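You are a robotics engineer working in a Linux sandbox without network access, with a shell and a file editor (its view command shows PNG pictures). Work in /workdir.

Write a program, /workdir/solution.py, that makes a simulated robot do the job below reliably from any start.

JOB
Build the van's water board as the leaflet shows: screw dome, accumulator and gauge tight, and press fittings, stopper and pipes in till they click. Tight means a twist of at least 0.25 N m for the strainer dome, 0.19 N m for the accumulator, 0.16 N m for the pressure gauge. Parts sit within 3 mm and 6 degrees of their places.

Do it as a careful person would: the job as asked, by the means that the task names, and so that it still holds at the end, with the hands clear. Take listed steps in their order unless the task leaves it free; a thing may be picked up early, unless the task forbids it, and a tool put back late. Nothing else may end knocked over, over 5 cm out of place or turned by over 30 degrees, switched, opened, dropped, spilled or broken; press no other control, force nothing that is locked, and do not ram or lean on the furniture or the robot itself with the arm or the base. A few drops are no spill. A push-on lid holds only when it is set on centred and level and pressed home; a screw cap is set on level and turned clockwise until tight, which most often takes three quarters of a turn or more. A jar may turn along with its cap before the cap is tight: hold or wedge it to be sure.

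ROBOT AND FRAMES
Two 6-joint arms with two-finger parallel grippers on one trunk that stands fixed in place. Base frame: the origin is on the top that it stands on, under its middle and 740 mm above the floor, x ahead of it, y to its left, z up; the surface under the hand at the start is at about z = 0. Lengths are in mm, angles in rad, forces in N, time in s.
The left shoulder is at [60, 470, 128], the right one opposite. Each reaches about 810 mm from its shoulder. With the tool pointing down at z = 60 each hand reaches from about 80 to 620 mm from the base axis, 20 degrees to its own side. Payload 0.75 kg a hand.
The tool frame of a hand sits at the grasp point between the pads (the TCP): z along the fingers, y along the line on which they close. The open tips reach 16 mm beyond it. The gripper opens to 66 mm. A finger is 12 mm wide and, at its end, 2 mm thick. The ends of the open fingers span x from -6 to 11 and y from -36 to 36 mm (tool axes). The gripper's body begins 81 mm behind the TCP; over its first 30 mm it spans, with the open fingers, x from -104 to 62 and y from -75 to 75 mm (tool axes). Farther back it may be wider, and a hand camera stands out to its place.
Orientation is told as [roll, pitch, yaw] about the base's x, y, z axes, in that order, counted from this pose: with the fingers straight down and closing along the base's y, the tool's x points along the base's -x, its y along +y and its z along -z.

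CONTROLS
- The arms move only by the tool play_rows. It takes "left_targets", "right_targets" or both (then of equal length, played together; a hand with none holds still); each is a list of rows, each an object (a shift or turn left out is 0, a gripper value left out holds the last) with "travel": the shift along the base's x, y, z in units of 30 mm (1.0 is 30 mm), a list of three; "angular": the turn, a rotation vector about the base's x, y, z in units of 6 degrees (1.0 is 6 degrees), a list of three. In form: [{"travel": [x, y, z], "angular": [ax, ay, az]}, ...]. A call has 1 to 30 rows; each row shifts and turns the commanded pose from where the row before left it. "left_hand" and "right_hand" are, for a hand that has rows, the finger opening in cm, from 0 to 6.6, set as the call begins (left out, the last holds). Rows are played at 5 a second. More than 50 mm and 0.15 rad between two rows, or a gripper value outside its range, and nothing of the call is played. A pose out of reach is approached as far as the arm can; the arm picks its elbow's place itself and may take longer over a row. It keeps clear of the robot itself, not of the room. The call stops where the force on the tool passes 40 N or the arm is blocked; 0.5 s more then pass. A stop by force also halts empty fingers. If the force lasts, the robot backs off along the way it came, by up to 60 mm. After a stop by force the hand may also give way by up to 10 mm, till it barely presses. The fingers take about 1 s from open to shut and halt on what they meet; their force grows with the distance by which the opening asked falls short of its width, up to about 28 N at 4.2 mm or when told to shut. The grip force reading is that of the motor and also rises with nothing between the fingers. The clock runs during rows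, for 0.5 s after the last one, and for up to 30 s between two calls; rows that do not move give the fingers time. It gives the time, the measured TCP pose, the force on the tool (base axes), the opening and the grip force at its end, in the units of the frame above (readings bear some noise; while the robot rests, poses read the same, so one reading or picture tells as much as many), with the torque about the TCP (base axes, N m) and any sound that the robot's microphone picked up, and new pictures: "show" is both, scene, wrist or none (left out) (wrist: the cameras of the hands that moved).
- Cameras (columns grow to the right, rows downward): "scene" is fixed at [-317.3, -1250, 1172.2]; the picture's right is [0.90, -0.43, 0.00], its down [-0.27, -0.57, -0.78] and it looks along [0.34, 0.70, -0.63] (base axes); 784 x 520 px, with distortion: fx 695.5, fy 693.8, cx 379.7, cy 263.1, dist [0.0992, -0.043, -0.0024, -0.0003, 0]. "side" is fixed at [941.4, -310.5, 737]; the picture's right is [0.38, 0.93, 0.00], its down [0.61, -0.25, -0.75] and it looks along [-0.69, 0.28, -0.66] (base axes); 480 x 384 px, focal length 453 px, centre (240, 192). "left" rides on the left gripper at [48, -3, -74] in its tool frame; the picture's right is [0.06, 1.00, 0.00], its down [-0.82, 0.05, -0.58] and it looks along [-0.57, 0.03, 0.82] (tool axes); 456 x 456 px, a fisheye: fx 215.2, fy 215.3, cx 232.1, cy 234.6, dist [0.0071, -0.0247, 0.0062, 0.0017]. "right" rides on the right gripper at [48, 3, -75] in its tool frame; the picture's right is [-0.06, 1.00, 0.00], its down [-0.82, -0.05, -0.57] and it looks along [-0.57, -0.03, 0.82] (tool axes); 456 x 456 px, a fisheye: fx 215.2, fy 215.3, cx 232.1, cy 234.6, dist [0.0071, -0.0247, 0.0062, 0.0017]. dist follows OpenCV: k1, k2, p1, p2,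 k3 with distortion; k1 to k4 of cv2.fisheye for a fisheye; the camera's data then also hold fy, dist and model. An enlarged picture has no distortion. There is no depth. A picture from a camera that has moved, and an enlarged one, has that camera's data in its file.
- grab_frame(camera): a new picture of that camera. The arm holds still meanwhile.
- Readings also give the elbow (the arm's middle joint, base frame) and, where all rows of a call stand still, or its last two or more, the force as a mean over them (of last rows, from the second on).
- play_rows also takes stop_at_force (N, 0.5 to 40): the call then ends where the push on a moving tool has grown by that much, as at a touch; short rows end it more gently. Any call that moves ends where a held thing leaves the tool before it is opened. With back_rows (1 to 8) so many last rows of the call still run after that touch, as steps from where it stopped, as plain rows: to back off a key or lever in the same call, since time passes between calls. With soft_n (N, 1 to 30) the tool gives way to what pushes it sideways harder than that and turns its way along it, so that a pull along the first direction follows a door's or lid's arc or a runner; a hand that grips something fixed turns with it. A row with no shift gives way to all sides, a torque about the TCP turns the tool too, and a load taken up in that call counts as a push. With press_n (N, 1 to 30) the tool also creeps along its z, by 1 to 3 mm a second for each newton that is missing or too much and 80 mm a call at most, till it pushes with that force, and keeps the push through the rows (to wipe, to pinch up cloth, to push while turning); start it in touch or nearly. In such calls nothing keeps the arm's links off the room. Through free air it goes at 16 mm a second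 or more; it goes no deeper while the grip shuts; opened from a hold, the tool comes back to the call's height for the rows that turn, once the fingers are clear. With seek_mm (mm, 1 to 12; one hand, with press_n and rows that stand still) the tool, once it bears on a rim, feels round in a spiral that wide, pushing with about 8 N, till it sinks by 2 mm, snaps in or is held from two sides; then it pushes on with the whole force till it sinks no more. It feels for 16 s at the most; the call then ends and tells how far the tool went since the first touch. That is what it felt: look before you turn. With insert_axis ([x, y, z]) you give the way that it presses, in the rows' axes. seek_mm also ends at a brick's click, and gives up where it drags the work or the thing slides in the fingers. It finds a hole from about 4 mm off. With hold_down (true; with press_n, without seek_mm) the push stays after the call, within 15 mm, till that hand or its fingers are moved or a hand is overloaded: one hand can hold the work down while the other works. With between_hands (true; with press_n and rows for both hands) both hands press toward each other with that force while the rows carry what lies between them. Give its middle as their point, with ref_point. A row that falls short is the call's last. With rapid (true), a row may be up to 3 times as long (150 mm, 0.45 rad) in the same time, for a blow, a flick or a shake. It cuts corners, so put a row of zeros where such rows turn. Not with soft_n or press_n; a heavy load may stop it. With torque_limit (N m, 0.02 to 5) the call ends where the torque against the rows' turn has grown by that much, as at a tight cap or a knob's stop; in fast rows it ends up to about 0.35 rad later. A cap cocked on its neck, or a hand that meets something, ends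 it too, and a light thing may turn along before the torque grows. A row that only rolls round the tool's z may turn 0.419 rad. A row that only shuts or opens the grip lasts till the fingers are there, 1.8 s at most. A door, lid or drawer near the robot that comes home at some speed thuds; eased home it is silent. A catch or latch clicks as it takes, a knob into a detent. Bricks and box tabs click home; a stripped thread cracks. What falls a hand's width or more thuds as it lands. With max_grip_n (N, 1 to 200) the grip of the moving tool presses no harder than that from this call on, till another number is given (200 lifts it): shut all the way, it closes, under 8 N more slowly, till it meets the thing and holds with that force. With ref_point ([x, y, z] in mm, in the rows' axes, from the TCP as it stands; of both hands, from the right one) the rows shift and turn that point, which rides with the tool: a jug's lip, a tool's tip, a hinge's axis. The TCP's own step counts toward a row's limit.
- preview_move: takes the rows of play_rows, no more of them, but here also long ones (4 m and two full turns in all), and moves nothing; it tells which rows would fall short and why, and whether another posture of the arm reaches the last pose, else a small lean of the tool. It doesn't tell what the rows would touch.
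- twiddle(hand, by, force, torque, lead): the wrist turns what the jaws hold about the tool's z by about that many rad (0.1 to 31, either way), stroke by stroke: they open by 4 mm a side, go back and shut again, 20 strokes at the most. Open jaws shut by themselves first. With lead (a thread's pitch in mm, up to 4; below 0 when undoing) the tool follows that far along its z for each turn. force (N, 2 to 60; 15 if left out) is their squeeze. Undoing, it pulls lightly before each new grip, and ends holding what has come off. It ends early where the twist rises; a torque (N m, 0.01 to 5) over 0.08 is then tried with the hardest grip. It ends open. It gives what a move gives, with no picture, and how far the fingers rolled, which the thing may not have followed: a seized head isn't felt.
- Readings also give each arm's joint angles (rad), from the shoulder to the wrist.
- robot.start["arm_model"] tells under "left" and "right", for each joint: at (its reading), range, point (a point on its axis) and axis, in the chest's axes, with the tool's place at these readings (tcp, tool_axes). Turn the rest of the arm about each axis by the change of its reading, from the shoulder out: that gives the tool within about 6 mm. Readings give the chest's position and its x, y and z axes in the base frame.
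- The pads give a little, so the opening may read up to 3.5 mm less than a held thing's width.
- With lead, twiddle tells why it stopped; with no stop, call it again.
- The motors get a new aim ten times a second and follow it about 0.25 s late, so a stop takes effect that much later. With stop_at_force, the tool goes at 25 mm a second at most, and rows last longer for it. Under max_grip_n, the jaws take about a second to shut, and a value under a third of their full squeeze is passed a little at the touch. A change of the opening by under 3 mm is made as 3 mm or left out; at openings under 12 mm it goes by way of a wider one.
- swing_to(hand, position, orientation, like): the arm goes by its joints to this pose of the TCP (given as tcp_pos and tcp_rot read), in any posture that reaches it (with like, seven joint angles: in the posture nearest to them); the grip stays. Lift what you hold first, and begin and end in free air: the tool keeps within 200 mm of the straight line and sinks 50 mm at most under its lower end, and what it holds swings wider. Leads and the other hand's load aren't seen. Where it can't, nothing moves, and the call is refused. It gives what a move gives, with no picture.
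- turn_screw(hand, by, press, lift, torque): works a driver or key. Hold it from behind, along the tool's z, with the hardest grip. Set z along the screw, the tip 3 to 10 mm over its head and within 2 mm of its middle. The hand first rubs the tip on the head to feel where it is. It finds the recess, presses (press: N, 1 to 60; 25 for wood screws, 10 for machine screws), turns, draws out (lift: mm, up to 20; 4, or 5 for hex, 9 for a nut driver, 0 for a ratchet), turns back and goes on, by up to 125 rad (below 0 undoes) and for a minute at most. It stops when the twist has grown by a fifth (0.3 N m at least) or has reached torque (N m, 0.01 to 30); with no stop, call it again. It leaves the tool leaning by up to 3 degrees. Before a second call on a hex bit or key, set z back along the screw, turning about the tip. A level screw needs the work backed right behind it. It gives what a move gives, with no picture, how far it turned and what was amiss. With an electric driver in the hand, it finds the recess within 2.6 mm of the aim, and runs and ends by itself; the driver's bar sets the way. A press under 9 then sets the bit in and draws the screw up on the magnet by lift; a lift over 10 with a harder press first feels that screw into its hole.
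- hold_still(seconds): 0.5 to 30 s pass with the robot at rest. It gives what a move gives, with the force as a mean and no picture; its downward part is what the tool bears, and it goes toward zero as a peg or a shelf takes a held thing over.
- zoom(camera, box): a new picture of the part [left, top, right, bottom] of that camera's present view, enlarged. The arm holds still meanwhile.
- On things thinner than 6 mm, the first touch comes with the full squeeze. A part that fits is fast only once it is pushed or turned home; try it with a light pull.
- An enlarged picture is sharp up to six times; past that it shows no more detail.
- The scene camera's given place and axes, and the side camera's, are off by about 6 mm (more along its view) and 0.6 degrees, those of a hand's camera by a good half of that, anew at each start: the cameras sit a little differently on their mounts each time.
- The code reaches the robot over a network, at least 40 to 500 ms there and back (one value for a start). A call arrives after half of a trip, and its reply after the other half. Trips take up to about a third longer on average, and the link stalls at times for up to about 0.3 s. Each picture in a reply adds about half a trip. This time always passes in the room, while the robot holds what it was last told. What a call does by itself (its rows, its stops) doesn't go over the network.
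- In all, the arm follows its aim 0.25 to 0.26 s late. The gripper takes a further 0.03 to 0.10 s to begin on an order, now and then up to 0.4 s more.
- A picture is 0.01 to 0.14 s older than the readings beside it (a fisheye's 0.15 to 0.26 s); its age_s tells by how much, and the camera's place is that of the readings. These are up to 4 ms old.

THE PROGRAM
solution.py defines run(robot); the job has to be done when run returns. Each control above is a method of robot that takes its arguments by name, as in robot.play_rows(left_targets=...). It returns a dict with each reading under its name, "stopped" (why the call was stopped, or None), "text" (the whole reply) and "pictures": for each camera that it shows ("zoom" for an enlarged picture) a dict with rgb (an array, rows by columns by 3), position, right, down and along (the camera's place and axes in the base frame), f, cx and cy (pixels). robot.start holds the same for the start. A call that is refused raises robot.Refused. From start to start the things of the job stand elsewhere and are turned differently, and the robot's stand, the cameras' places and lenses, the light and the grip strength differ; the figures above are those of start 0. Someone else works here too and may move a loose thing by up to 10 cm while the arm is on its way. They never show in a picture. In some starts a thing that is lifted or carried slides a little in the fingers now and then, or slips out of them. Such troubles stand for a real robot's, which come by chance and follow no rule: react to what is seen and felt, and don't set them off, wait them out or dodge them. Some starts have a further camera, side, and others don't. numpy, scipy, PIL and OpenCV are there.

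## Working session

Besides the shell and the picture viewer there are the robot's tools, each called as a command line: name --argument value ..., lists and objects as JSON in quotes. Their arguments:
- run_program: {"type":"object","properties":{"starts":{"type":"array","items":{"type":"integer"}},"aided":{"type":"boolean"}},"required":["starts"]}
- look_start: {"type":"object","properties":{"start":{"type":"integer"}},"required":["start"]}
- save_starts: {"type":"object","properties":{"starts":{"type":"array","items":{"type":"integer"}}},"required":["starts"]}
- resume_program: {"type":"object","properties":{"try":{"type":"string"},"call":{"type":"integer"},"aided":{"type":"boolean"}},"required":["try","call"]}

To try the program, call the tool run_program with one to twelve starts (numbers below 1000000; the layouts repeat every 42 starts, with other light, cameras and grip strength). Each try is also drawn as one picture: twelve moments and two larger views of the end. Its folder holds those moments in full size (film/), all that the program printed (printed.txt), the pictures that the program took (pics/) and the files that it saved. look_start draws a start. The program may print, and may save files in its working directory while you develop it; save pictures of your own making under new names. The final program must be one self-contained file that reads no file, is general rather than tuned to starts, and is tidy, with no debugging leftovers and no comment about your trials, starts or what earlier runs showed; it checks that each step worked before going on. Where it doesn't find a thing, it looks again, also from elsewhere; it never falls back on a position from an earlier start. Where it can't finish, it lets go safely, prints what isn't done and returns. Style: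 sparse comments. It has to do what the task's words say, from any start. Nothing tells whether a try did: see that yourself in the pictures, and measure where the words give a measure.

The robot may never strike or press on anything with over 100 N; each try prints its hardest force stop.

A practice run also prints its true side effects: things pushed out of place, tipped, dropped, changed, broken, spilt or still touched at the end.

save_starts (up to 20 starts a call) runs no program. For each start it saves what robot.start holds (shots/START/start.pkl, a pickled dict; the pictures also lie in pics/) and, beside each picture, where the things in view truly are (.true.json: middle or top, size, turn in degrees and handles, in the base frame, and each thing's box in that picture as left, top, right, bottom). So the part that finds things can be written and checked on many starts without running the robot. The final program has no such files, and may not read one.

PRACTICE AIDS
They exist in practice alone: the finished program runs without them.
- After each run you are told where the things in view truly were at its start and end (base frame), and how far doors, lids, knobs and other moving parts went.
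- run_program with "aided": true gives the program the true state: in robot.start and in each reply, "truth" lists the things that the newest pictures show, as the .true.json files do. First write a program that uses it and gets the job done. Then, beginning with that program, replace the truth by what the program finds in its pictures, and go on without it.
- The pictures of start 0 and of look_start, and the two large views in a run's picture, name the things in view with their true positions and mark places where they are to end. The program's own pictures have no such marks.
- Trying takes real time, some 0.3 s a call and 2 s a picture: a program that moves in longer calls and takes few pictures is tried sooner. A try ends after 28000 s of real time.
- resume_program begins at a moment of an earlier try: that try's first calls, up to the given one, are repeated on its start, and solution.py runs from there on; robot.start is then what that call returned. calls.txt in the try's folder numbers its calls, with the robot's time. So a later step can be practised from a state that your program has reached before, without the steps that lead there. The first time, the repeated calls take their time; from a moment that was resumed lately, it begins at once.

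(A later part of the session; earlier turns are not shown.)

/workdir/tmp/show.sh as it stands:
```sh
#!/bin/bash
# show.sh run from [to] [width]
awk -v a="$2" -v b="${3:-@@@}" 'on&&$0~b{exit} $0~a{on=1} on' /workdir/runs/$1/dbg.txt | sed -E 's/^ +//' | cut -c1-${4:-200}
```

```bash
cd /workdir && cat src/70_cell.py src/75_plan.py
```

```text
# ---------------------------------------------------------------- the work cell

LEAFLET = Hull([(x, y, z) for x, z in ((0, 0), (135, 266), (140, 266), (193, 0)) for y in (-210, 210)], WHITE, blur=1.0)
LEAFLET.coat = [values[LEAFLET.skin(14)[1][:, 0] < -0.5] for values in LEAFLET.skin(14)]
ANY_LEAFLET = Hull([(x, y, z) for x, z in ((480, 0), (615, 266), (735, 266), (735, 0)) for y in (-400, 400)], WHITE)
# Places (x, distance from the middle, z), tilts and rolls of a hand that looks over its half of the bench.
SURVEY = [(340, 90, 210, 0.25, 0.9), (190, 130, 200, 0, -0.5), (230, 300, 190, -0.25, 0.7),
          (490, 250, 230, 0.2, -1.2), (470, 440, 210, 0, 1.5), (290, 430, 190, -0.1, 0)]


class Fit(NamedTuple):
    merit: float
    share: float
    support: float
    T: np.ndarray


class Cell:
    """What is known about the bench, and the moves and looks that keep to it."""

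    def __init__(self, robot):
        self.robot = robot
        self.state = dict(robot.start, sounds=[])
        self.arms = [Arm(robot, name, self.state) for name in ("left", "right")]
        self.parts = {part.name: part for part in kit()}
        self.leaflet = None

    def other(self, arm):
        return self.arms[arm is self.arms[0]]

    def fixtures(self):
        mast = np.mean([arm.errors[9:12] for arm in self.arms], 0) * [1, 1, 0]
        return ([FOOT.placed(at(arm.shoulder * [1, 1, 0])) for arm in self.arms]
                + [MAST.placed(at(mast)), POLE.placed(at(mast + Z * 60, (-0.35, 0, 1)))])

    def known(self, but=()):
        return [part for part in self.parts.values() if part.T is not None and part not in but]

    def scene(self, but=()):
        return SCENERY + self.fixtures() + self.known(but) + ([self.leaflet] if self.leaflet else [])

    def obstacles(self, but=()):
        return GROUND + [WALL, self.leaflet or ANY_LEAFLET] + self.fixtures() + self.known(but)

    def look(self, arm, picture=None):
        """A picture from the arm's camera, placed by the board's edges; it also improves the arm's model."""
        view = View(picture or self.robot.grab_frame(camera=arm.name)["pictures"][arm.name])
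        (expected,), (J,) = arm.camera(arm.q[None])
        doubt = J @ arm.doubt @ J.T + np.diag((2 * MODEL_NOISE) ** 2)
        view.T = expected
        view.hide(arm.hand_solids() + arm.link_solids() + self.other(arm).solids())
        scene = self.scene()
        unsure = np.trace(doubt[:3, :3]) + 250 ** 2 * np.trace(doubt[3:, 3:]) > 5 ** 2
        for widen in (1, 2, 1) if unsure else (0, 16):
            view.T = expected
            if widen:
                align_camera(view, scene, doubt * widen)
            view.balance(scene)
            view.share, information = locate_camera(view, LANDMARKS, scene, inv(doubt * max(widen, 4)),
                                                    (10, 6, 3, 2) if widen else (5, 2))
            if view.share > 0.55:
                arm.calibrate(view.T, information)
                break
        view.T = arm.camera(arm.q[None])[0][0]
        if arm.held:
            arm.held.T = arm.T @ arm.hold
        return view

    def evidence(self, views, but=()):
        veils = self.fixtures() + self.known(but) + ([self.leaflet] if self.leaflet else [])
        return [Evidence(view, SCENERY, veils) for view in views]

    def find_leaflet(self, views):
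        def from_numbers(v):
            return pose(spin(2, v[..., 2]), v * [1, 1, 0])

        evidence = self.evidence(views)
        leaflet = LEAFLET.placed(from_numbers(climb(lambda v: weigh(LEAFLET, from_numbers(v), evidence)[0],
                                                    [505, 0, 0], np.diag([20, 90, 0.04]) ** 2, 8, 56)))
        if refine(leaflet, views, self.scene(), looseness(leaflet, [9, 9, 1], [0.002, 0.002, 0.04]), (8, 4, 3)) > 0.2:
            self.leaflet = leaflet

    def find(self, part, views, places=None):
        """Looks for the part in the views, near the places or anywhere. Tells whether it was found."""
        evidence = self.evidence(views, but=[part])
        poses = np.array([T for place in places or likely_places(part, evidence, 5 if part.key == YELLOW else 3)
                          for T in search_near(part, place, evidence, 0.2 * part.reach)]).reshape(-1, 4, 4)
        rough = weigh(part, poses, evidence)[0]
        fits = []
        for k in np.argsort(-rough)[:6]:
            if rough[k] > 0.5 * rough.max():
                guess = part.placed(poses[k])
                best = sorted(evidence, key=lambda e: -e.weigh(part, poses[k][None])[1, 0])[:5]
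                fits.append(self.fit(part, poses[k], best, looseness(guess, 4, 0.15), (4, 2, 2)))
        return self.accept(part, fits)

    def fit(self, part, T, evidence, spread, searches):
        guess = part.placed(T)
        share = refine(guess, [e.view for e in evidence], self.scene(but=[part]), spread, searches)
        support, area = weigh(part, guess.T[None], evidence)[:, 0]
        sunk = max(dropped(part, guess.T)[2, 3] - guess.T[2, 3] - 2, 0) * (guess.centre[2] < 45)
        return Fit(support / np.sqrt(area + 1) * share ** 2 / (1 + min(sunk, 6) / 3), share,
                   support / (area + 50) / part.opacity ** 1.5, guess.T)

    def accept(self, part, fits):
        best = max(fits, key=lambda fit: fit.merit, default=None)
        part.seen = best is not None and best.share > 0.4 and best.support > 0.5
        if part.seen:
            part.T = best.T
        return part.seen

    def track(self, part, views, shift=2.0, turn=0.05, also=()):
        """Tells whether the part is about where it was, or at one of the other poses, and sharpens its pose."""
        evidence, spread = self.evidence(views, but=[part]), looseness(part, shift, turn)
        return self.accept(part, [self.fit(part, T, evidence, spread, (10, 5, 2, 2)) for T in (part.T, *also)])

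    def measure(self, arm, views):
        """Finds how the held part sits in the fingers, in which it may have slid or swung."""
        def slid(v):
            return arm.T @ nudged(np.eye(4), v @ np.eye(6)[[0, 2, 4]]) @ arm.hold

        part = arm.held
        evidence = self.evidence(views, but=[part])
        slide = climb(lambda v: weigh(part, slid(v), evidence)[0], np.zeros(3), np.diag([5, 5, 0.25]) ** 2, 6, 70)
        to_world = np.kron(np.eye(2), arm.T[:3, :3])
        spread = to_world @ looseness(part.placed(arm.hold), [2, 0.7, 2], [0.015, 0.06, 0.015], np.zeros(3)) @ to_world.T
        kept, moved = (self.fit(part, T, evidence, spread, (10, 5, 2, 2)) for T in (part.T, slid(slide)))
        best = moved if moved.merit > 1.2 * max(kept.merit, 0) else kept
        if best.share < 0.25:
            raise Trouble("it does not show in the hand")
        part.T, arm.hold = best.T, inv(arm.T) @ best.T
        return kept, moved

    def survey(self):
        """Looks over the whole bench and finds the loose parts."""
        views = []
        for arm in self.arms:
            self.park(self.other(arm))
            for x, y, z, tilt, roll in SURVEY[::-arm.sign]:
                place = np.array([x, -arm.sign * y, z]) + RANDOM.uniform(-20, 20, 3) * [1, 1, 0] * bool(self.leaflet)
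                with contextlib.suppress(Trouble):
                    self.travel(arm, arm.solve(aim(place, arm.heading(place), tilt, -arm.sign * roll))[0])
                    views.append(self.look(arm))
        if not self.leaflet:
            self.find_leaflet(views)
        loose = [part for part in self.parts.values() if not part.done]
        for part in loose:
            part.T = None
        for part in loose:
            self.find(part, views)

    def inspect(self, arm, place, distance, views, but=()):
        """Adds to the views a picture of the place, if it can take one from a new side."""
        heading, dip, away = grid(compass(16), (0.5, 0.7, 0.9, 1.1, 1.3), distance + np.array([0, 40, 90])).T
        sight = spin(2, heading) @ spin(1, dip) @ X
        eyes = place - sight * away[:, None]
        tools = aim(eyes, heading, np.pi / 2 - dip - 0.25)
        q, slack = arm.solve(shifted(tools, -tools[:, :3, :3] @ arm.mount[:3, 3]))
        cost = away / 100 + sum(2 * (sight @ unit(place - view.eye)) ** 2 for view in views) + norm(q - arm.q) / 10
        usable = (slack > 0.05) & (eyes[:, 2] > 0.85 * distance)
        screens = self.other(arm).solids() + self.obstacles(but)
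        for k in np.flatnonzero(usable)[np.argsort(cost[usable])]:
            depth = cast(screens, eyes[k], unit(place + grid((-10, 10), (-10, 10), (0, 20)) - eyes[k]))[0]
            if (depth > away[k] - 25).mean() > 0.7 and arm.room(q[k:k + 1], screens + self.known(), 25)[0] > 22:
                with contextlib.suppress(Trouble):
                    self.travel(arm, q[k])
                    return views + [self.look(arm)]
        return views

    def search(self, part):
        """Looks for a part again: first round the place where it was last, then everywhere."""
        if part.T is not None:
            place, views = np.r_[part.centre[:2], 25], []
            arm = min(self.arms, key=lambda arm: norm(arm.shoulder - place))
            self.park(self.other(arm))
            arm.grip(OPEN)
            for distance in (260, 260, 230):
                views = self.inspect(arm, place, distance, views, but=[part])
            if views and self.find(part, views):
                return
        self.survey()
        if not part.seen:
            raise Trouble("it is not to be seen")

    def route(self, arm, goal):
        """Joint stations that lead the arm to the goal clear of everything, or None."""
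        obstacles = self.obstacles(but=[arm.held]) + self.other(arm).solids()
        start = arm.q
        ends = arm.room(np.array([start, goal]), obstacles, 25)

        def free(stations):
            stations = [start, *stations]
            way = np.concatenate([np.linspace(a, b, int(norm((b - a) * [30, 30, 25, 12, 12, 7])) + 2)
                                  for a, b in zip(stations, stations[1:])])
            tools = arm.tool(way)
            places, wrists = tools[:, :3, 3], backed(tools, HAND)[:, :3, 3]
            outreach = norm((wrists - arm.shoulder)[:, :2])
            if outreach.min() < min(110, outreach[0], outreach[-1]) - 15:
                return False
            need = np.minimum(20, np.min([end - 1 + 0.15 * norm(places - p) for end, p in zip(ends, places[[0, -1]])], 0))
            return all((arm.room(way[k::4], obstacles, 21) >= need[k::4]).all()
                       for k in range(min(4, len(way))))

        def raised(q, by):
            return q + by * np.array([0, -1, 0, 0, 0, 0])

        plans = [[goal]] + [[raised(start, a), raised(goal, b), goal]
                            for a, b in sorted(itertools.product((0, 0.15, 0.3, 0.5), repeat=2), key=sum)[1:]]
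        for spread in np.linspace(0.1, 0.7, 80):
            shares = np.sort(RANDOM.uniform(-0.2, 1.2, (2, 6)).clip(0, 1), axis=0)
            detour = start + shares * (goal - start) + RANDOM.normal(0, spread, (2, 6)) * [0.5, 0.5, 0.5, 1, 1, 0]
            plans.append([*np.clip(raised(detour, spread), JOINT_LOW, JOINT_HIGH), goal])
        return next(filter(free, plans), None)

    def travel(self, arm, goal, tries=3):
        stations = self.route(arm, np.clip(goal, JOINT_LOW, JOINT_HIGH))
        if stations is None:
            raise Trouble(f"no clear way for the {arm.name} arm")
        try:
            arm.follow(stations, step=28 if arm.held else 38)
        except FellShort:
            if tries == 1:
                raise
            self.travel(arm, goal, tries - 1)

    def park(self, arm):
        home = np.array([-0.1, -0.25, 1.5, 0, 1.7, arm.q[5]])
        if np.abs(arm.q - home).max() > 0.25:
            self.travel(arm, home)


# ---------------------------------------------------------------- choosing grasps

# Where the pads may meet a part: (height along its axis, offset from it, thickness, cost).
HANDLES = {
    "seal": [(2, 24.4, 5.2, 0), (2, -24.4, 5.2, 0)],
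    "screen": [(32, 0, 29.5, 0), (24, 0, 29, 0.2)],
    "dome": [(30, 0, 52, 0)],
    "accumulator": [(68, 0, 56, 0), (52, 0, 56, 0.4), (86, 0, 56, 0.3)],
    "gauge": [(35, 0, 42, 0)],
    "fitting": [(47, 0, 24, 0), (37, 0, 23.5, 0.2), (27, 0, 24, 1.0)],
    "stopper": [(29, 0, 21.6, 0), (9, 0, 12, 2.0)],
    "pipe": [(54, 0, 12, 0), (40, 0, 12, 0.3)],
}
REVERSIBLE, STEADY = ("seal", "screen"), ("seal", "screen", "dome")
SPINS = compass(24)
APPROACH, LIFT = 45.0, 32.0
LEG_COST = 2.0
HAND_CORNERS = np.concatenate([solid.points for solid in [FINGER, CAMERA_BOX] + PALM])


def upright(T):
    """The same pose of a turned part, but with its y level."""
    axis = T[:3, 2]
    return pose(spin(2, np.arctan2(axis[1], axis[0])) @ spin(1, angle(axis, Z)), T[:3, 3])


def reversed_pose(part):
    return part.T @ pose(spin(0, np.pi), Z * part.length)


def cramp(room, slack):
    return 4 / (np.clip(room, 0, 9) + 1) + 5 / slack


class Grasps:
    """All the ways to hold a part, apart from the turn about its axis."""

    def __init__(self, part):
        handles = np.array(HANDLES[part.kind], float)
        which, depth, self.slant = grid(range(len(handles)), (-12,) if part.kind == "seal" else (0, -6, -9),
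                                        np.radians(np.arange(-170, 181, 10))).T
        height, offset, self.span, cost = handles[which.astype(int)].T
        self.cost = cost + (depth / 12) ** 2
        self.poses = backed(aim(np.c_[0 * offset, offset, height], 0, self.slant), -depth[:, None])

    def tools(self, T):
        return upright(T) @ pose(spin(2, SPINS), np.zeros(3)) @ self.poses[:, None]


class Station:
    """A pose of a part, with the cost of holding it there for one arm, by grasp and turn."""

    def __init__(self, grasps, arm, T, rise):
        self.grasps, self.arm, self.T, self.rise = grasps, arm, T, rise
        self.checked = np.zeros(len(grasps.cost), bool)
        tools = grasps.tools(T)
        tilt = angle(tools[..., :3, 2], -Z)
        cant = np.abs(tools[..., 2, 1])
        headroom = (tools[..., 2, :3] @ HAND_CORNERS.T).min(-1) + tools[..., 2, 3]
        self.costs = np.where((tilt < 1.3) & (cant < 0.75) & (headroom > 0),
                              tilt ** 2 + 5 * cant ** 2 + grasps.cost[:, None] / 2, np.inf)
        self.cramp = cramp(headroom, 18)
        self.costs += self.cramp
        self.widths = np.zeros(tilt.shape)
        able = np.isfinite(self.costs)
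        tools = tools[able]
        slack = arm.solve(np.array([tools, backed(tools, APPROACH), shifted(tools, Z * rise)]))[1].min(0)
        self.costs[able] += np.where(slack > 0, 0.05 / (np.abs(slack) + 0.03), np.inf)

    def check(self, obstacles, wanted):
        """Adds the cost of tight room to the wanted grasps, and picks their openings."""
        grasp, turn = np.nonzero(np.isfinite(self.costs) & (wanted & ~self.checked)[:, None])
        self.checked |= wanted
        for batch in np.array_split(np.arange(len(grasp)), len(grasp) // 300 + 1) if len(grasp) else ():
            where = grasp[batch], turn[batch]
            tools, span = self.grasps.tools(self.T)[where], self.grasps.span[where[0]]
            widths = np.minimum(span + np.array([[18], [12], [7]]), OPEN)
            room = np.array([self.arm.finger_room(tools, width, obstacles, 9) for width in widths])
            choice = np.minimum(room, (widths - span) / 2 * 0.8).round(1).argmax(0), np.arange(len(span))
            self.widths[where], room = widths[choice], room[choice]
            for way in (backed(tools, 12), backed(tools, 28), shifted(tools, Z * self.rise / 2)):
                room = np.minimum(room, self.arm.finger_room(way, widths[choice], obstacles, 9))
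            for way in (tools, backed(tools, APPROACH), shifted(tools, Z * self.rise)):
                if (room > 0).any():
                    room[room > 0] = np.minimum(room[room > 0],
                                                self.arm.body_room(self.arm.solve(way[room > 0])[0], obstacles, 9))
            self.costs[where] += np.where(room > 0, cramp(room, widths[choice] - span) - self.cramp[where], np.inf)

    def hold(self, grasp):
        turn = self.costs[grasp].argmin()
        return Hold(self.arm, self.T, self.grasps.tools(self.T)[grasp, turn], self.grasps.span[grasp],
                    self.widths[grasp, turn])


class Hold(NamedTuple):
    arm: Arm
    T: np.ndarray
    tool: np.ndarray
    span: float
    opening: float


def resting_poses(part, obstacles):
    """Poses on free and level ground in which a part can be put down between two grasps."""
    spots = grid(np.arange(100, 481, 20), np.arange(-400, 401, 20), [0])
    spots[:, 2] = ground(spots)
    around = spots[:, None] + spin(2, compass(12)) @ X * (part.reach + 12)
    room = nearest(obstacles[2:], spots + Z * 15, 80) - part.reach - 12
    room[(np.abs(ground(around) - spots[:, 2:]).max(1) > 1) | (spots[:, 2] > MAT_TOP + 1)] = 0
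    poses = []
    while room.max() > 0:
        spot = spots[(room - (room <= 0) * 100 - np.abs(spots[:, 1]) / 50).argmax()]
        room[norm(spots - spot) < 130] = 0
        headings, tilt = (np.zeros(1), 0) if part.kind in STEADY else (compass(8), np.pi / 2)
        poses += list(dropped(part, posed(part, spot, headings, tilt)))
    return poses


def plan(part, goal, rise, arms, obstacles):
    """The first leg of the best way to bring a part to its goal: how it is taken up and how it is put down."""
    grasps = Grasps(part)
    starts = [part.T] + [reversed_pose(part)] * (part.kind in REVERSIBLE)
    nodes = [[Station(grasps, arm, goal, rise) for arm in arms]]
    for poses, enough in ((starts, 13), (resting_poses(part, obstacles), np.inf)):
        nodes += [[Station(grasps, arm, T, LIFT) for arm in arms] for T in poses]
        while True:
            costs = np.array([[station.costs.min(1) for station in node] for node in nodes], np.float32)
            costs = costs.reshape(len(nodes), -1)
            legs = np.array([(costs + row).min(1) for row in costs]) + LEG_COST
            total, onward = dijkstra(legs, indices=0, return_predecessors=True)
            way = [1 + total[1:1 + len(starts)].argmin()]
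            if not total[way[0]] < enough:
                break
            used = []
            while way[-1]:
                way.append(onward[way[-1]])
                choices = costs[way[-2:]].sum(0).reshape(len(arms), -1)
                side = choices.min(1).argmin()
                used += [(nodes[k][side], choices[side]) for k in way[-2:]]
            if all(station.checked[choices.argmin()] for station, choices in used):
                return [station.hold(choices.argmin()) for station, choices in used[:2]]
            for station, choices in used:
                station.check(obstacles, choices < choices.min() + 1)
    raise Trouble("no grasp has room")
```

```bash
cd /workdir && tmp/show.sh 018_start0 "SCREW dome" "INSTALL accumulator" 150 | head -260
```

```text
SCREW dome
#136 t244 r15 [361.7 -481.5 336.1] 13.4 F [6 1 5]
#137 t245 l2 [396.2 108.7 136.4] 3.7 F [-2 2 -2] w 65.9 .10
#138 t248 l11 [380.8 108.2 140.8] .02 F [-2 2 0]
look43 l .93 [.11 .12 .53]
#140 t249 l2 [382.1 107.5 143.1] .17 F [-7 9 -3]
#141 t251 l9 [382.9 108.2 89.4] .06 F [0 0 2]
#142 t252 l2 [381.3 108.3 88.2] .20 F [7 -9 -1]
#143 t253 l2 [382.6 108.5 90.3] .08 F [0 0 -3]
#144 t254 l2 [381.4 108.5 88.5] .06 F [2 -1 1]
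#145 t259 l20 [381.1 108.2 88.6] .46 F [2 -1 0]
#146 t260 l2 [382.3 107.4 88.6] .08 F [4 -6 0]
#147 t263 l5 [381.8 109.5 88.2] .36 F [-1 1 0] w 50.8 8.1
#148 t264 l5 [381.9 109.8 88.4] .35 F [3 -4 0]
lag 6 M [-.01 .03 .08] 50.8
#149 t266 l5 [383.1 109.1 87.6] .64 F [-5 8 1]
lag 7 M [-.30 -.14 .12] 50.8
#150 t267 l5 [383.0 108.6 87.4] .49 F [8 -8 0]
lag 5 M [.25 .03 .14] 50.8
#151 t269 l5 [382.9 108.1 87.2] .19 F [8 -9 1]
lag 8 M [.25 -.03 .11] 50.8
#152 t270 l5 [382.5 107.7 87.1] .15 F [9 -10 2]
lag 12 M [.25 -.07 .17] 50.8
#153 t272 l5 [381.9 107.6 87.3] .17 F [4 -6 0]
lag 14 M [-.18 -.18 .13] 50.8
#154 t274 l5 [381.5 107.7 87.1] .23 F [6 -12 0]
lag 14 M [.02 -.01 .19] 50.8
#155 t275 l5 [381.2 107.9 86.7] .20 F [7 -10 2]
lag 13 M [.01 .04 .15] 50.8
#156 t277 l5 [381.0 108.2 86.6] .29 F [1 -4 0]
lag 9 M [-.03 .00 .15] 50.8
#157 t278 l5 [381.1 108.7 86.6] .36 F [-1 0 0]
lag 10 M [.07 -.04 .10] 50.8
press 0
#158 t280 l5 [381.1 108.7 86.6] .36 F [-4 4 0]
#159 t281 l2 [380.7 108.8 86.8] .50 F [-4 5 -1] w 63.7 .00
look44 l .83 [-.45 .24 -.43]
TRUTH 8 [(112.0, 58.0)]
#162 t290 l38 [381.0 107.9 88.9] .30 F [1 -1 0]
#163 t291 l2 [382.5 108.0 88.7] .12 F [8 -9 0]
#164 t294 l5 [381.5 109.9 87.4] .37 F [-1 0 0] w 51.5 7.2
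#165 t295 l5 [382.0 109.8 87.4] .28 F [-1 0 0]
lag 6 M [.03 .00 .13] 51.5
#166 t297 l5 [382.8 109.7 87.0] .14 F [3 -2 1]
lag 5 M [.07 .15 .18] 51.5
#167 t298 l5 [383.0 108.9 86.8] .11 F [2 1 0]
lag 10 M [-.23 .00 .20] 51.5
#168 t300 l5 [382.8 108.2 86.7] .24 F [1 -1 0]
lag 7 M [-.04 -.22 .08] 51.5
#169 t301 l5 [382.3 107.7 86.6] .25 F [0 -1 0]
lag 5 M [-.13 -.21 .12] 51.5
#170 t303 l5 [381.8 107.4 86.4] .25 F [5 -8 0]
lag 7 M [.05 .06 .14] 51.5
#171 t305 l5 [380.9 107.6 86.2] .19 F [5 -10 0]
lag 8 M [.07 .07 .13] 51.5
#172 t306 l5 [380.5 107.9 86.0] .16 F [4 -8 0]
lag 6 M [.01 .00 .15] 51.5
#173 t308 l5 [380.3 108.6 85.7] .31 F [-7 6 1]
lag 3 M [-.27 -.14 .14] 51.5
#174 t309 l5 [380.3 109.2 85.8] .43 F [-1 -1 0]
lag 5 M [.02 -.03 .14] 51.5
press 0
#175 t311 l5 [380.4 109.1 85.8] .39 F [2 -3 0]
#176 t312 l2 [380.5 108.6 85.4] .31 F [5 -7 0] w 64.4 .00
look45 l .87 [-.11 -.01 -.07]
TRUTH 8 [(-174.0, 56.0)]
#179 t321 l38 [380.4 108.3 84.9] .26 F [3 -4 0]
#180 t322 l2 [381.2 108.5 85.1] .12 F [-4 4 0]
#181 t323 l2 [381.7 108.1 85.7] .16 F [-7 8 -1]
#182 t326 l5 [381.6 106.1 85.8] .18 F [-5 6 -1] w 50.8 7.7
#183 t327 l5 [380.3 106.1 85.3] .47 F [-4 2 6]
lag 5 M [-.02 -.10 .15] 50.8
#184 t329 l5 [379.1 107.3 85.3] .72 F [1 -4 2]
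lag 8 M [.02 .04 .17] 50.8
#185 t330 l5 [379.2 108.5 85.0] .93 F [-5 2 0]
lag 14 M [-.21 .00 .15] 50.8
#186 t332 l5 [379.2 109.8 84.9] 1.2 F [1 -2 3]
lag 10 M [.38 .07 .16] 50.8
#187 t333 l5 [381.0 109.8 84.5] .81 F [-6 5 2]
lag 8 M [.24 -.05 .12] 50.8
#188 t335 l5 [381.8 109.9 84.2] .78 F [-7 11 5]
lag 7 M [.06 -.01 .14] 50.8
#189 t337 l5 [382.3 109.7 83.8] .59 F [5 -4 3]
lag 9 M [.32 .19 .11] 50.8
#190 t338 l5 [382.8 109.2 83.9] .39 F [0 2 2]
lag 3 M [.25 -.04 .13] 50.8
#191 t340 l5 [383.0 108.8 83.7] .26 F [-1 3 5]
lag 4 M [.38 .05 .15] 50.8
#192 t342 l5 [382.9 108.2 83.5] .18 F [1 1 -5]
lag 13 M [.14 .01 .13] 50.8
press 0
#193 t343 l5 [383.0 108.3 83.5] .18 F [3 -4 0]
#194 t344 l2 [382.8 107.9 83.5] .16 F [2 -3 0] w 63.7 .10
look46 l .86 [.01 .09 .09]
TRUTH 8 [(-92.0, 54.0)]
#197 t353 l38 [382.7 109.1 84.1] .35 F [-1 2 0]
#198 t354 l2 [381.9 107.8 81.8] .23 F [8 -8 0]
#199 t355 l2 [382.0 108.3 83.3] .11 F [0 0 -4]
#200 t358 l5 [381.8 107.7 85.4] .26 F [2 -1 0] w 51.5 6.5
#201 t359 l5 [381.3 107.8 85.3] .19 F [0 1 0]
lag 6 M [-.19 -.26 .14] 51.5
#202 t361 l5 [381.2 108.1 84.9] .60 F [-8 9 2]
lag 9 M [-.21 -.10 .14] 51.5
#203 t362 l5 [380.9 108.5 84.8] .43 F [4 -6 2]
lag 14 M [.27 .01 .20] 51.5
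#204 t364 l5 [381.1 108.8 84.5] .76 F [-5 5 5]
lag 8 M [.05 -.01 .15] 51.5
#205 t366 l5 [381.5 109.2 84.2] .43 F [1 -3 1]
lag 15 M [.08 -.05 .20] 51.5
#206 t367 l5 [382.0 109.3 84.0] .54 F [-5 7 3]
lag 13 M [-.12 -.13 .16] 51.5
#207 t369 l5 [382.0 109.1 83.8] .62 F [-3 5 0]
lag 7 M [-.05 -.23 .13] 51.5
#208 t370 l5 [382.3 108.9 83.8] .54 F [1 1 0]
lag 8 M [.12 -.14 .22] 51.5
#209 t372 l5 [382.5 108.7 83.6] .40 F [1 -1 0]
lag 5 M [.15 -.05 .19] 51.5
#210 t374 l5 [381.8 108.7 84.0] .43 F [3 -2 0]
lag 13 M [-.07 -.13 .30] 50.8
press 0
#211 t375 l5 [381.8 108.7 84.1] .43 F [2 -2 0]
#212 t376 l2 [381.5 108.5 84.1] .38 F [1 -2 -1] w 63.7 .00
look47 l .84 [.04 -.07 -.07]
TRUTH 8 [(0.0, 53.0)]
#215 t385 l38 [381.6 108.8 86.5] .61 F [-4 6 -2]
#216 t386 l2 [382.2 107.1 84.0] .19 F [6 -9 -1]
#217 t387 l2 [382.3 107.9 86.4] .20 F [3 -4 -3]
#218 t390 l5 [381.8 108.3 88.0] .06 F [0 -2 -1] w 51.8 5.4
#219 t391 l5 [380.1 105.6 88.1] .30 F [-3 1 -1]
lag 20 M [-.18 -.26 .34] 51.1
#220 t393 l5 [374.3 103.1 87.7] .63 F [-9 6 0]
lag 14 M [-.36 -.08 .28] 49.7
#221 t395 l5 [367.5 106.5 84.1] 1.9 F [-4 -3 3]
lag 20 M [.07 -.07 .41] 45.7
#222 t397 l5 [371.0 112.5 82.0] 2.7 F [-10 8 8]
lag 31 M [.33 .20 .67] 46.8
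#223 t399 l5 [375.7 116.5 82.0] 2.5 F [-7 6 -1]
lag 9 M [.52 .10 .27] 47.5
#224 t400 l5 [381.2 116.9 80.8] 1.8 F [-10 13 1]
lag 15 M [.08 -.09 .28] 49.0
#225 t402 l5 [385.5 117.2 80.7] 1.1 F [1 1 0]
lag 12 M [.21 -.12 .37] 49.3
#226 t403 l5 [394.8 124.3 81.9] 1.1 F [6 2 -1]
lag 7 M [.14 .05 .29] 42.5
#227 t405 l5 [405.7 121.8 88.1] 1.7 F [15 -6 -2]
lag 13 M [.25 .22 .53] 34.9
#228 t407 l6 [411.0 116.6 97.7] 4.1 F [24 -18 4]
lag 26 M [.22 .50 .84] 31.3
press 0
#229 t409 l5 [413.5 116.6 99.9] 4.6 F [0 0 -1] stopped in row 5 (left hand): the held thing left the tool; the commanded pose is now the measured one
!! dome: stopped in row 5 (left hand): the held thing left the tool; the commanded pose is now the measured one
#230 t410 l2 [413.7 116.6 100.2] 4.6 F [0 -1 0] w 29.9 .00
#231 t412 l6 [411.0 116.8 155.0] 6.1 F [0 -1 -4]
SCREW dome
#232 t413 l2 [411.0 116.5 157.1] 6.2 F [0 1 -3] w 64.1 .10
#233 t417 l19 [384.2 106.7 145.1] .38 F [-6 11 -3]
look48 l .66 [.33 .11 .04]
#235 t418 l2 [382.0 108.7 138.2] .57 F [9 -10 2]
#236 t420 l2 [382.2 107.7 140.1] .20 F [7 -10 1]
#237 t422 l9 [382.0 108.1 91.3] .23 F [0 -1 3]
#238 t423 l2 [382.2 108.1 90.9] .10 F [-1 3 0]
#239 t424 l2 [381.7 108.7 89.7] .21 F [1 -1 2]
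#240 t425 l2 [382.0 108.2 89.5] .04 F [-6 8 -1]
#241 t429 l20 [382.9 106.9 90.9] .17 F [0 2 0]
#242 t430 l2 [381.0 108.7 89.4] .43 F [7 -9 0]
#243 t431 l2 [383.5 107.4 91.7] .51 F [4 -5 -1]
#244 t432 l2 [382.1 108.8 91.4] .16 F [-1 3 0]
#245 t433 l2 [381.9 108.7 91.0] .18 F [-4 4 0]
#246 t436 l5 [379.5 107.0 90.7] .28 F [-1 2 3] w 51.1 6.5
#247 t438 l5 [376.5 104.7 88.9] .40 F [1 -2 5]
lag 14 M [-.02 -.08 .18] 50.8
#248 t439 l5 [369.9 101.3 88.9] .88 F [0 -1 2] stopped in row 5 (left hand): the held thing left the tool; the commanded pose is now the measured one
!! dome: stopped in row 5 (left hand): the held thing left the tool; the commanded pose is now the measured one
#249 t441 l2 [370.2 101.6 88.9] .81 F [0 1 0] w 59.4 .10
#250 t442 l6 [373.2 99.4 147.0] .80 F [-1 2 -4]
SCREW dome
#251 t443 l2 [373.9 98.6 148.3] 1.2 F [3 -4 -2] w 64.4 .10
#252 t447 l13 [382.3 109.0 137.1] .29 F [2 -3 2]
look49 l .73 [.16 -.08 -.04]
#254 t448 l2 [381.1 108.1 141.6] .10 F [2 -3 -3]
#255 t450 l9 [382.6 107.8 90.9] .36 F [-3 2 1]
#256 t451 l2 [383.0 106.9 91.5] .12 F [-6 8 -2]
#257 t452 l2 [382.3 108.1 89.4] .18 F [7 -8 0]
#258 t457 l20 [380.9 108.6 87.8] .24 F [5 -6 -2]
#259 t458 l2 [381.7 108.7 88.1] .24 F [-4 5 1]
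#260 t460 l5 [381.9 107.1 89.2] .32 F [-2 1 2] w 51.1 7.7
#261 t462 l5 [380.1 105.0 88.1] .47 F [-4 2 2]
lag 16 M [-.09 -.08 .22] 51.1
#262 t464 l5 [376.2 104.7 88.0] 1.1 F [-3 -2 0]
lag 8 M [-.09 -.15 .35] 50.0
#263 t466 l5 [370.5 105.9 86.7] 2.0 F [-5 -2 1]
lag 15 M [.10 -.07 .36] 47.2
#264 t468 l5 [372.7 111.4 86.6] 2.7 F [-12 11 0]
lag 28 M [.11 .14 .67] 47.5
#265 t470 l5 [377.6 114.9 86.4] 2.5 F [-12 12 0]
lag 24 M [.43 .00 .56] 48.6
#266 t472 l5 [382.4 116.8 87.1] 2.1 F [-8 14 0]
lag 3 M [.16 -.26 -.03] 49.0
#267 t473 l5 [387.1 117.2 87.7] 1.4 F [-4 9 0]
lag 14 M [.23 .03 .29] 49.0
#268 t475 l5 [395.3 120.9 87.6] 1.1 F [4 4 0]
lag 11 M [-.04 -.38 .18] 45.0
#269 t476 l5 [403.3 119.4 89.5] 1.5 F [17 -10 -2]
lag 17 M [.24 .21 .48] 36.0
#270 t478 l5 [408.1 113.6 98.5] 3.7 F [20 -13 2]
lag 32 M [.18 .45 .82] 33.8
press 0
#271 t479 l5 [411.5 111.9 101.1] 4.6 F [2 -2 -1] stopped in row 5 (left hand): the held thing left the tool; the commanded pose is now the measured on
!! dome: stopped in row 5 (left hand): the held thing left the tool; the commanded pose is now the measured one
#272 t481 l2 [411.4 111.9 101.2] 4.6 F [1 -2 1] w 33.5 .00
#273 t482 l6 [410.5 111.9 157.1] 5.9 F [1 -1 -5]
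SCREW dome
#274 t484 l2 [409.8 110.9 157.6] 6.0 F [1 -1 -3] w 63.4 .00
#275 t488 l19 [381.6 108.8 140.9] .61 F [3 -2 2]
look50 l .73 [.18 -.12 .01]
#277 t489 l2 [383.2 107.7 141.5] .14 F [8 -9 1]
#278 t492 l9 [382.6 108.6 91.5] .04 F [1 -1 3]
#279 t493 l2 [381.1 107.9 90.1] .09 F [2 -1 2]
#280 t494 l2 [381.7 107.7 89.3] .05 F [-7 7 -1]
#281 t498 l20 [383.1 107.6 90.1] .19 F [-7 8 -2]
#282 t499 l2 [381.9 108.4 88.2] .05 F [6 -10 0]
#283 t500 l2 [381.5 108.3 89.8] .11 F [3 -3 -3]
#284 t503 l5 [379.6 107.6 91.0] .30 F [-2 1 0] w 51.1 7.8
#285 t505 l5 [376.4 103.3 91.4] .62 F [-1 -4 0]
lag 3 M [-.03 -.20 .23] 50.0
#286 t506 l5 [368.9 102.4 89.0] 1.4 F [-3 -4 7]
lag 14 M [.03 .08 .41] 47.9
#287 t508 l5 [366.2 105.5 88.1] 2.2 F [-6 1 0]
lag 20 M [.04 .03 .46] 45.7
#288 t510 l5 [371.0 111.8 87.8] 2.6 F [-4 2 2]
lag 15 M [.27 .23 .23] 46.8
#289 t512 l5 [375.7 116.3 88.0] 2.6 F [-8 10 1]
lag 8 M [.24 .24 .31] 47.5
#290 t514 l5 [381.6 117.9 88.0] 2.0 F [-6 11 0]
lag 8 M [.36 -.41 .12] 48.2
#291 t516 l5 [387.5 120.5 88.1] 1.5 F [-2 9 0]
lag 9 M [.10 -.37 .16] 47.2
#292 t518 l5 [395.5 124.8 88.7] 1.2 F [0 10 -1]
lag 10 M [.03 -.19 .26] 41.0
#293 t520 l5 [407.9 120.4 94.8] 2.5 F [2 -1 -2] stopped in row 5 (left hand): the held thing left the tool; the commanded pose is now the measured one
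!! dome: stopped in row 5 (left hand): the held thing left the tool; the commanded pose is now the measured one
#294 t522 l2 [405.8 122.1 95.3] 1.8 F [-4 5 -1] w 36.7 .00
#295 t523 l6 [402.7 120.1 150.5] 2.2 F [1 -1 -3]
SCREW dome
#296 t525 l2 [403.0 119.3 153.9] 2.8 F [3 -4 1] w 63.7 .20
#297 t528 l16 [380.6 107.9 141.8] .36 F [-2 1 1]
look51 l .68 [.27 .05 -.05]
#299 t530 l2 [381.0 108.3 140.9] .44 F [-3 2 0]
#300 t532 l9 [382.4 106.6 91.8] .31 F [0 -2 2]
#301 t533 l2 [382.0 107.4 89.4] .16 F [2 -3 1]
#302 t538 l20 [382.1 107.9 88.7] .07 F [3 -4 1]
#303 t539 l2 [382.3 107.9 89.0] .06 F [-5 8 -2]
#304 t541 l5 [380.3 106.3 89.2] .42 F [-4 5 1] w 51.1 7.3
#305 t543 l5 [379.0 104.4 87.6] .41 F [3 -6 4]
lag 13 M [.09 .01 .30] 51.1
#306 t544 l5 [372.8 102.0 87.3] 1.0 F [-1 -3 1]
lag 16 M [-.05 -.07 .38] 48.6
#307 t546 l5 [363.5 103.4 87.2] 2.9 F [-13 6 0]
lag 26 M [-.20 -.45 .59] 46.1
#308 t548 l5 [361.8 108.9 90.5] 3.8 F [-18 14 6]
```

```bash
cd /workdir && grep -h -o "heard: .*" runs/018_start*/dbg.txt | cut -c1-40 | sort | uniq -c; for s in 0 12 16 38; do echo == $s; grep -E "^(INSTALL|TRUTH)" runs/018_start$s/dbg.txt | awk '{printf "%s; ", $0} END{print ""}' | sed -E 's/TRUTH //g; s/\.0//g; s/[][()]//g' | cut -c1-1100; done; cat src/40_world.py
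```

```text
      1 heard: pop
     12 heard: snap
== 0
INSTALL seal; INSTALL screen; INSTALL dome; 8 112, 58; 8 -174, 56; 8 -92, 54; 8 0, 53; INSTALL accumulator; INSTALL gauge; 8 54, 47; 8 141, 46; 8 -140, 45; 8 -62, 44; 8 14, 43; 12 -22, 43; 17 -22, 43; INSTALL blue fitting; INSTALL green fitting; INSTALL red fitting; INSTALL stopper; INSTALL blue pipe; INSTALL green pipe; 
== 12
INSTALL seal; INSTALL screen; INSTALL dome; 8 108, 57; 8 -176, 56; 8 -98, 54; 8 14, 53; INSTALL accumulator; 8 3, -12; 8 3, -12; 8 3, -12; 8 3, -12; 8 3, -12; 12 3, -12; 17 3, -12; 23 3, -12; 200 3, -12; INSTALL gauge; 8 -51, 47; 8 25, 46; 8 100, 45; 8 -179, 44; 8 -103, 43; 12 -120, 43; INSTALL blue fitting; INSTALL green fitting; INSTALL red fitting; INSTALL stopper; INSTALL blue pipe; INSTALL green pipe; 
== 16
INSTALL seal; INSTALL screen; INSTALL dome; 8 69, 57; 8 145, 56; 8 -133, 54; 8 -7, 53; INSTALL accumulator; INSTALL gauge; INSTALL blue fitting; INSTALL green fitting; INSTALL red fitting; INSTALL stopper; INSTALL blue pipe; INSTALL green pipe; INSTALL red pipe; 
== 38
INSTALL seal; INSTALL screen; INSTALL dome; 8 -69, 57; 8 6, 56; 8 84, 54; 8 -147, 53; 8 -149, 53; 12 -147, 53; INSTALL accumulator; INSTALL gauge; 8 78, 0; 8 78, 1; 8 78, 1; 8 78, 1; 8 78, 1; 12 78, 1; 17 78, 1; 23 78, 1; 200 78, 1; INSTALL blue fitting; INSTALL green fitting; INSTALL red fitting; INSTALL stopper; 
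# ---------------------------------------------------------------- the kit

BENCH, MAT, WOOD, GREY = (165, 163, 162), (105, 120, 140), (205, 158, 110), (150, 149, 150)
WHITE, BLACK, DARK, STEM, MESH = (236, 231, 225), (66, 65, 65), (33, 33, 34), (129, 130, 134), (165, 165, 167)
BLUE, GREEN, RED, ORANGE, YELLOW = (66, 97, 173), (68, 135, 86), (200, 61, 61), (220, 123, 70), (238, 208, 80)
BRASS, DULL_BRASS, LABEL, GLASS, GLASS_WALL = (205, 160, 62), (135, 101, 43), (88, 116, 187), (182, 208, 219), (135, 154, 163)

MAT_TOP, RACK_TOP, PLATE_TOP, PORT_TOP = 9.0, 29.0, 27.0, 55.0
COLOURS = {"blue": BLUE, "green": GREEN, "red": RED}
PORTS = {"blue": (294, 108), "green": (294, 36), "red": (294, -36), "spare": (294, -108)}
STRAINER, TANK_BOSS, GAUGE_BOSS = (382, 108), (382, 0), (382, -105)


def drilled(xs, ys, zs, colour, holes, depth, wall):
    """A box and the linings of the chamfered holes in its top."""
    linings = [Lathe([(r + 1, 0), (r, -1, colour), (r, -depth, wall), (0, -depth, lit(wall, 0))], at([x, y, zs[1]]))
               for x, y, r in holes]
    return [Box(xs, ys, zs, colour, holes=[(x, y, r + 1) for x, y, r in holes])], linings


def boss(place, outer, inner):
    return Lathe([(outer, PLATE_TOP), (outer, PORT_TOP, (250, 175, 40)), (inner + 1, PORT_TOP, BRASS),
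                  (inner, PORT_TOP - 1, BRASS), (inner, PORT_TOP - 14, (160, 95, 15)),
                  (0, PORT_TOP - 14, (110, 70, 10))], at([*place, 0]), blur=0.3)


TABLE = Box((-75, 725), (-600, 600), (-200, 0), BENCH)
BOARD = Box((190, 470), (-430, 430), (0, MAT_TOP - 0.02), (160, 125, 95))
DRILLED, LININGS = (sum(column, []) for column in zip(
    drilled((387, 433), (225, 380), (MAT_TOP, RACK_TOP), WHITE, [(410, 250, 10.7), (410, 355, 7.1)], 19, STEM),
    drilled((250, 280), (-413, -197), (MAT_TOP, RACK_TOP), WHITE, [(265, -215 - 60 * k, 6.5) for k in range(4)], 19,
            STEM),
    drilled((365, 395), (-390, -210), (MAT_TOP, RACK_TOP), WHITE, [(380, -230 - 70 * k, 6.5) for k in range(3)], 19,
            STEM),
    drilled((278, 310), (-135, 135), (PLATE_TOP, PORT_TOP), GREY, [(*p, 6.3) for p in PORTS.values()], 16, BLACK)))
PAINT = [Box((190, 470), (-430, 430), (MAT_TOP - 0.02, MAT_TOP), MAT, blur=0.3)] + [
    Box((267.3, 271.8), (y - 21.2, y + 21.2), (PLATE_TOP, PLATE_TOP + 0.02), COLOURS.get(name, BLACK), blur=0.2)
    for name, (_, y) in PORTS.items()]
MANIFOLD = [
    Box((250.8, 429.3), (-159.7, 159.7), (MAT_TOP, PLATE_TOP), WOOD, blur=0.8),
    boss(TANK_BOSS, 17.9, 10.4),
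    boss(GAUGE_BOSS, 12.9, 6.9),
    Lathe([(27.9, PLATE_TOP), (27.9, 48.8, BLACK), (20.2, 48.8, BLACK), (20.2, 61, BLACK),
           (15.5, 61, (75, 73, 73)), (15.5, 51, DARK), (0, 51, BLACK)], at([*STRAINER, 0]), blur=0.2),
    Lathe([(0, -138), (6, -138, WHITE), (6, 160, WHITE), (0, 160, WHITE)], at([382, 0, 38.2], Y), blur=0.5),
    Lathe([(6, 305), (6, 370, WHITE)], at([0, -150, 38.2], X), blur=0.5)]
RAILS = [Box((x - 2.9, x + 2.9), (220, 280), (MAT_TOP, 17), WHITE, blur=0.5) for x in (309, 341)]
STOPS = [Box(340 + sx * np.array(xs), sy * np.array(ys), (MAT_TOP, 19), BLACK)
         for sx in (1, -1) for sy in (1, -1) for xs, ys in (((91, 99), (137, 169)), ((67, 99), (161, 169)))]
WALL = Box((735, 900), (-900, 900), (0, 450), BENCH)

GROUND = [TABLE, BOARD] + DRILLED + MANIFOLD + RAILS + STOPS
SCENERY = GROUND + LININGS + PAINT
LANDMARKS = DRILLED + LININGS + PAINT + MANIFOLD + RAILS


class Part(Lathe):
    """A part of the kit, with its origin at the end that goes in. Its pose T is None until it is found.
    rests: the tilts at which it can lie; key: a colour that shows on it in any of them."""

    def __init__(self, name, profile, key, rests, opacity=1.0):
        super().__init__(profile)
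        self.name, self.key, self.rests, self.opacity = name, key, np.radians(rests), opacity
        self.kind = name.split()[-1]
        self.seen = self.done = False
        self.key_heights = {0.8 * min(self.radius, self.length), min(self.length, 60), min(self.length, 79)}
        skin = self.skin(self.reach / 6)
        outer = self.distance(skin[0] + skin[1] * 100) > 95
        self.coat = [values[outer] for values in skin]
        self.shell = self.skin(self.reach / 7, rims=True)[0]


def painted(*runs):
    """A profile from runs of a colour followed by the points that bear it."""
    return [(r, z, colour) for colour, *points in runs for r, z in points]


def fitting(name):
    return Part(f"{name} fitting", painted(
        (STEM, (0, 0), (4.8, 0), (6, 1.2), (6, 18)),
        (COLOURS[name], (11.9, 18), (11.9, 31.5), (10.8, 36.8), (11.9, 42), (11.9, 56), (9.4, 56)),
        (STEM, (9.4, 60), (7.3, 60), (6.3, 59)), (DARK, (6.3, 42), (0, 42))), COLOURS[name], (90, 90, 90, 0, 180))


def pipe(name):
    return Part(f"{name} pipe", painted(
        (COLOURS[name], (0, 0), (4.8, 0), (5.9, 1.2), (5.9, 68)),
        (YELLOW, (7.5, 68), (7.5, 79), (6.5, 80), (0, 80))), YELLOW, (0, 0, 90))


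def kit():
    """The parts, the plainest to see first."""
    return [
        Part("accumulator", painted(
            (DULL_BRASS, (0, 0), (8.6, 0), (9.7, 1), (9.7, 12.4), (14.2, 12.4), (14.2, 20.5)),
            (WHITE, (19.7, 20.5), (24.1, 23), (28, 29.4), (28, 53.2)), (LABEL, (28, 82.8)),
            (WHITE, (28, 99.2), (25, 110), (16.1, 117), (4, 119.7)), (BLACK, (4, 129), (0, 129))), LABEL, (0, 92, 92, 103)),
        Part("seal", painted((ORANGE, (21.8, 0), (27, 0), (27, 4), (21.8, 4), (21.8, 0))), ORANGE, (0, 0, 45, 85)),
        Part("screen", painted(
            (YELLOW, (0, 0), (14, 0), (15, 1), (15, 6), (14.3, 6)), (MESH, (14.3, 38)),
            (YELLOW, (15, 38), (15, 43), (14, 44), (0, 44))), YELLOW, (0, 90)),
        *map(fitting, COLOURS), *map(pipe, COLOURS),
        Part("gauge", painted(
            (DULL_BRASS, (0, 0), (5.2, 0), (6.2, 1), (6.2, 12), (9.8, 12), (9.8, 24.2)),
            (BLACK, (19.5, 24.2), (21, 25.7), (21, 44.5), (18.8, 46)), (WHITE, (0, 46))), BLACK, (0, 58, 90, 180)),
        Part("stopper", painted((BLACK, (0, 0), (4.7, 0), (5.9, 1.2), (5.9, 18), (11, 18), (11, 34.8), (9.8, 36), (0, 36))),
             BLACK, (90, 90, 180, 0)),
        Part("dome", painted(
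            (GLASS, (0, 47), (22, 47)), (GLASS_WALL, (22, 0), (26, 0), (26, 45.5)), ((160, 175, 182), (22, 49.3)),
            (GLASS, (0, 49.3))), GLASS, (0, 0, 17, 17, 90, 180), opacity=0.5)]
```

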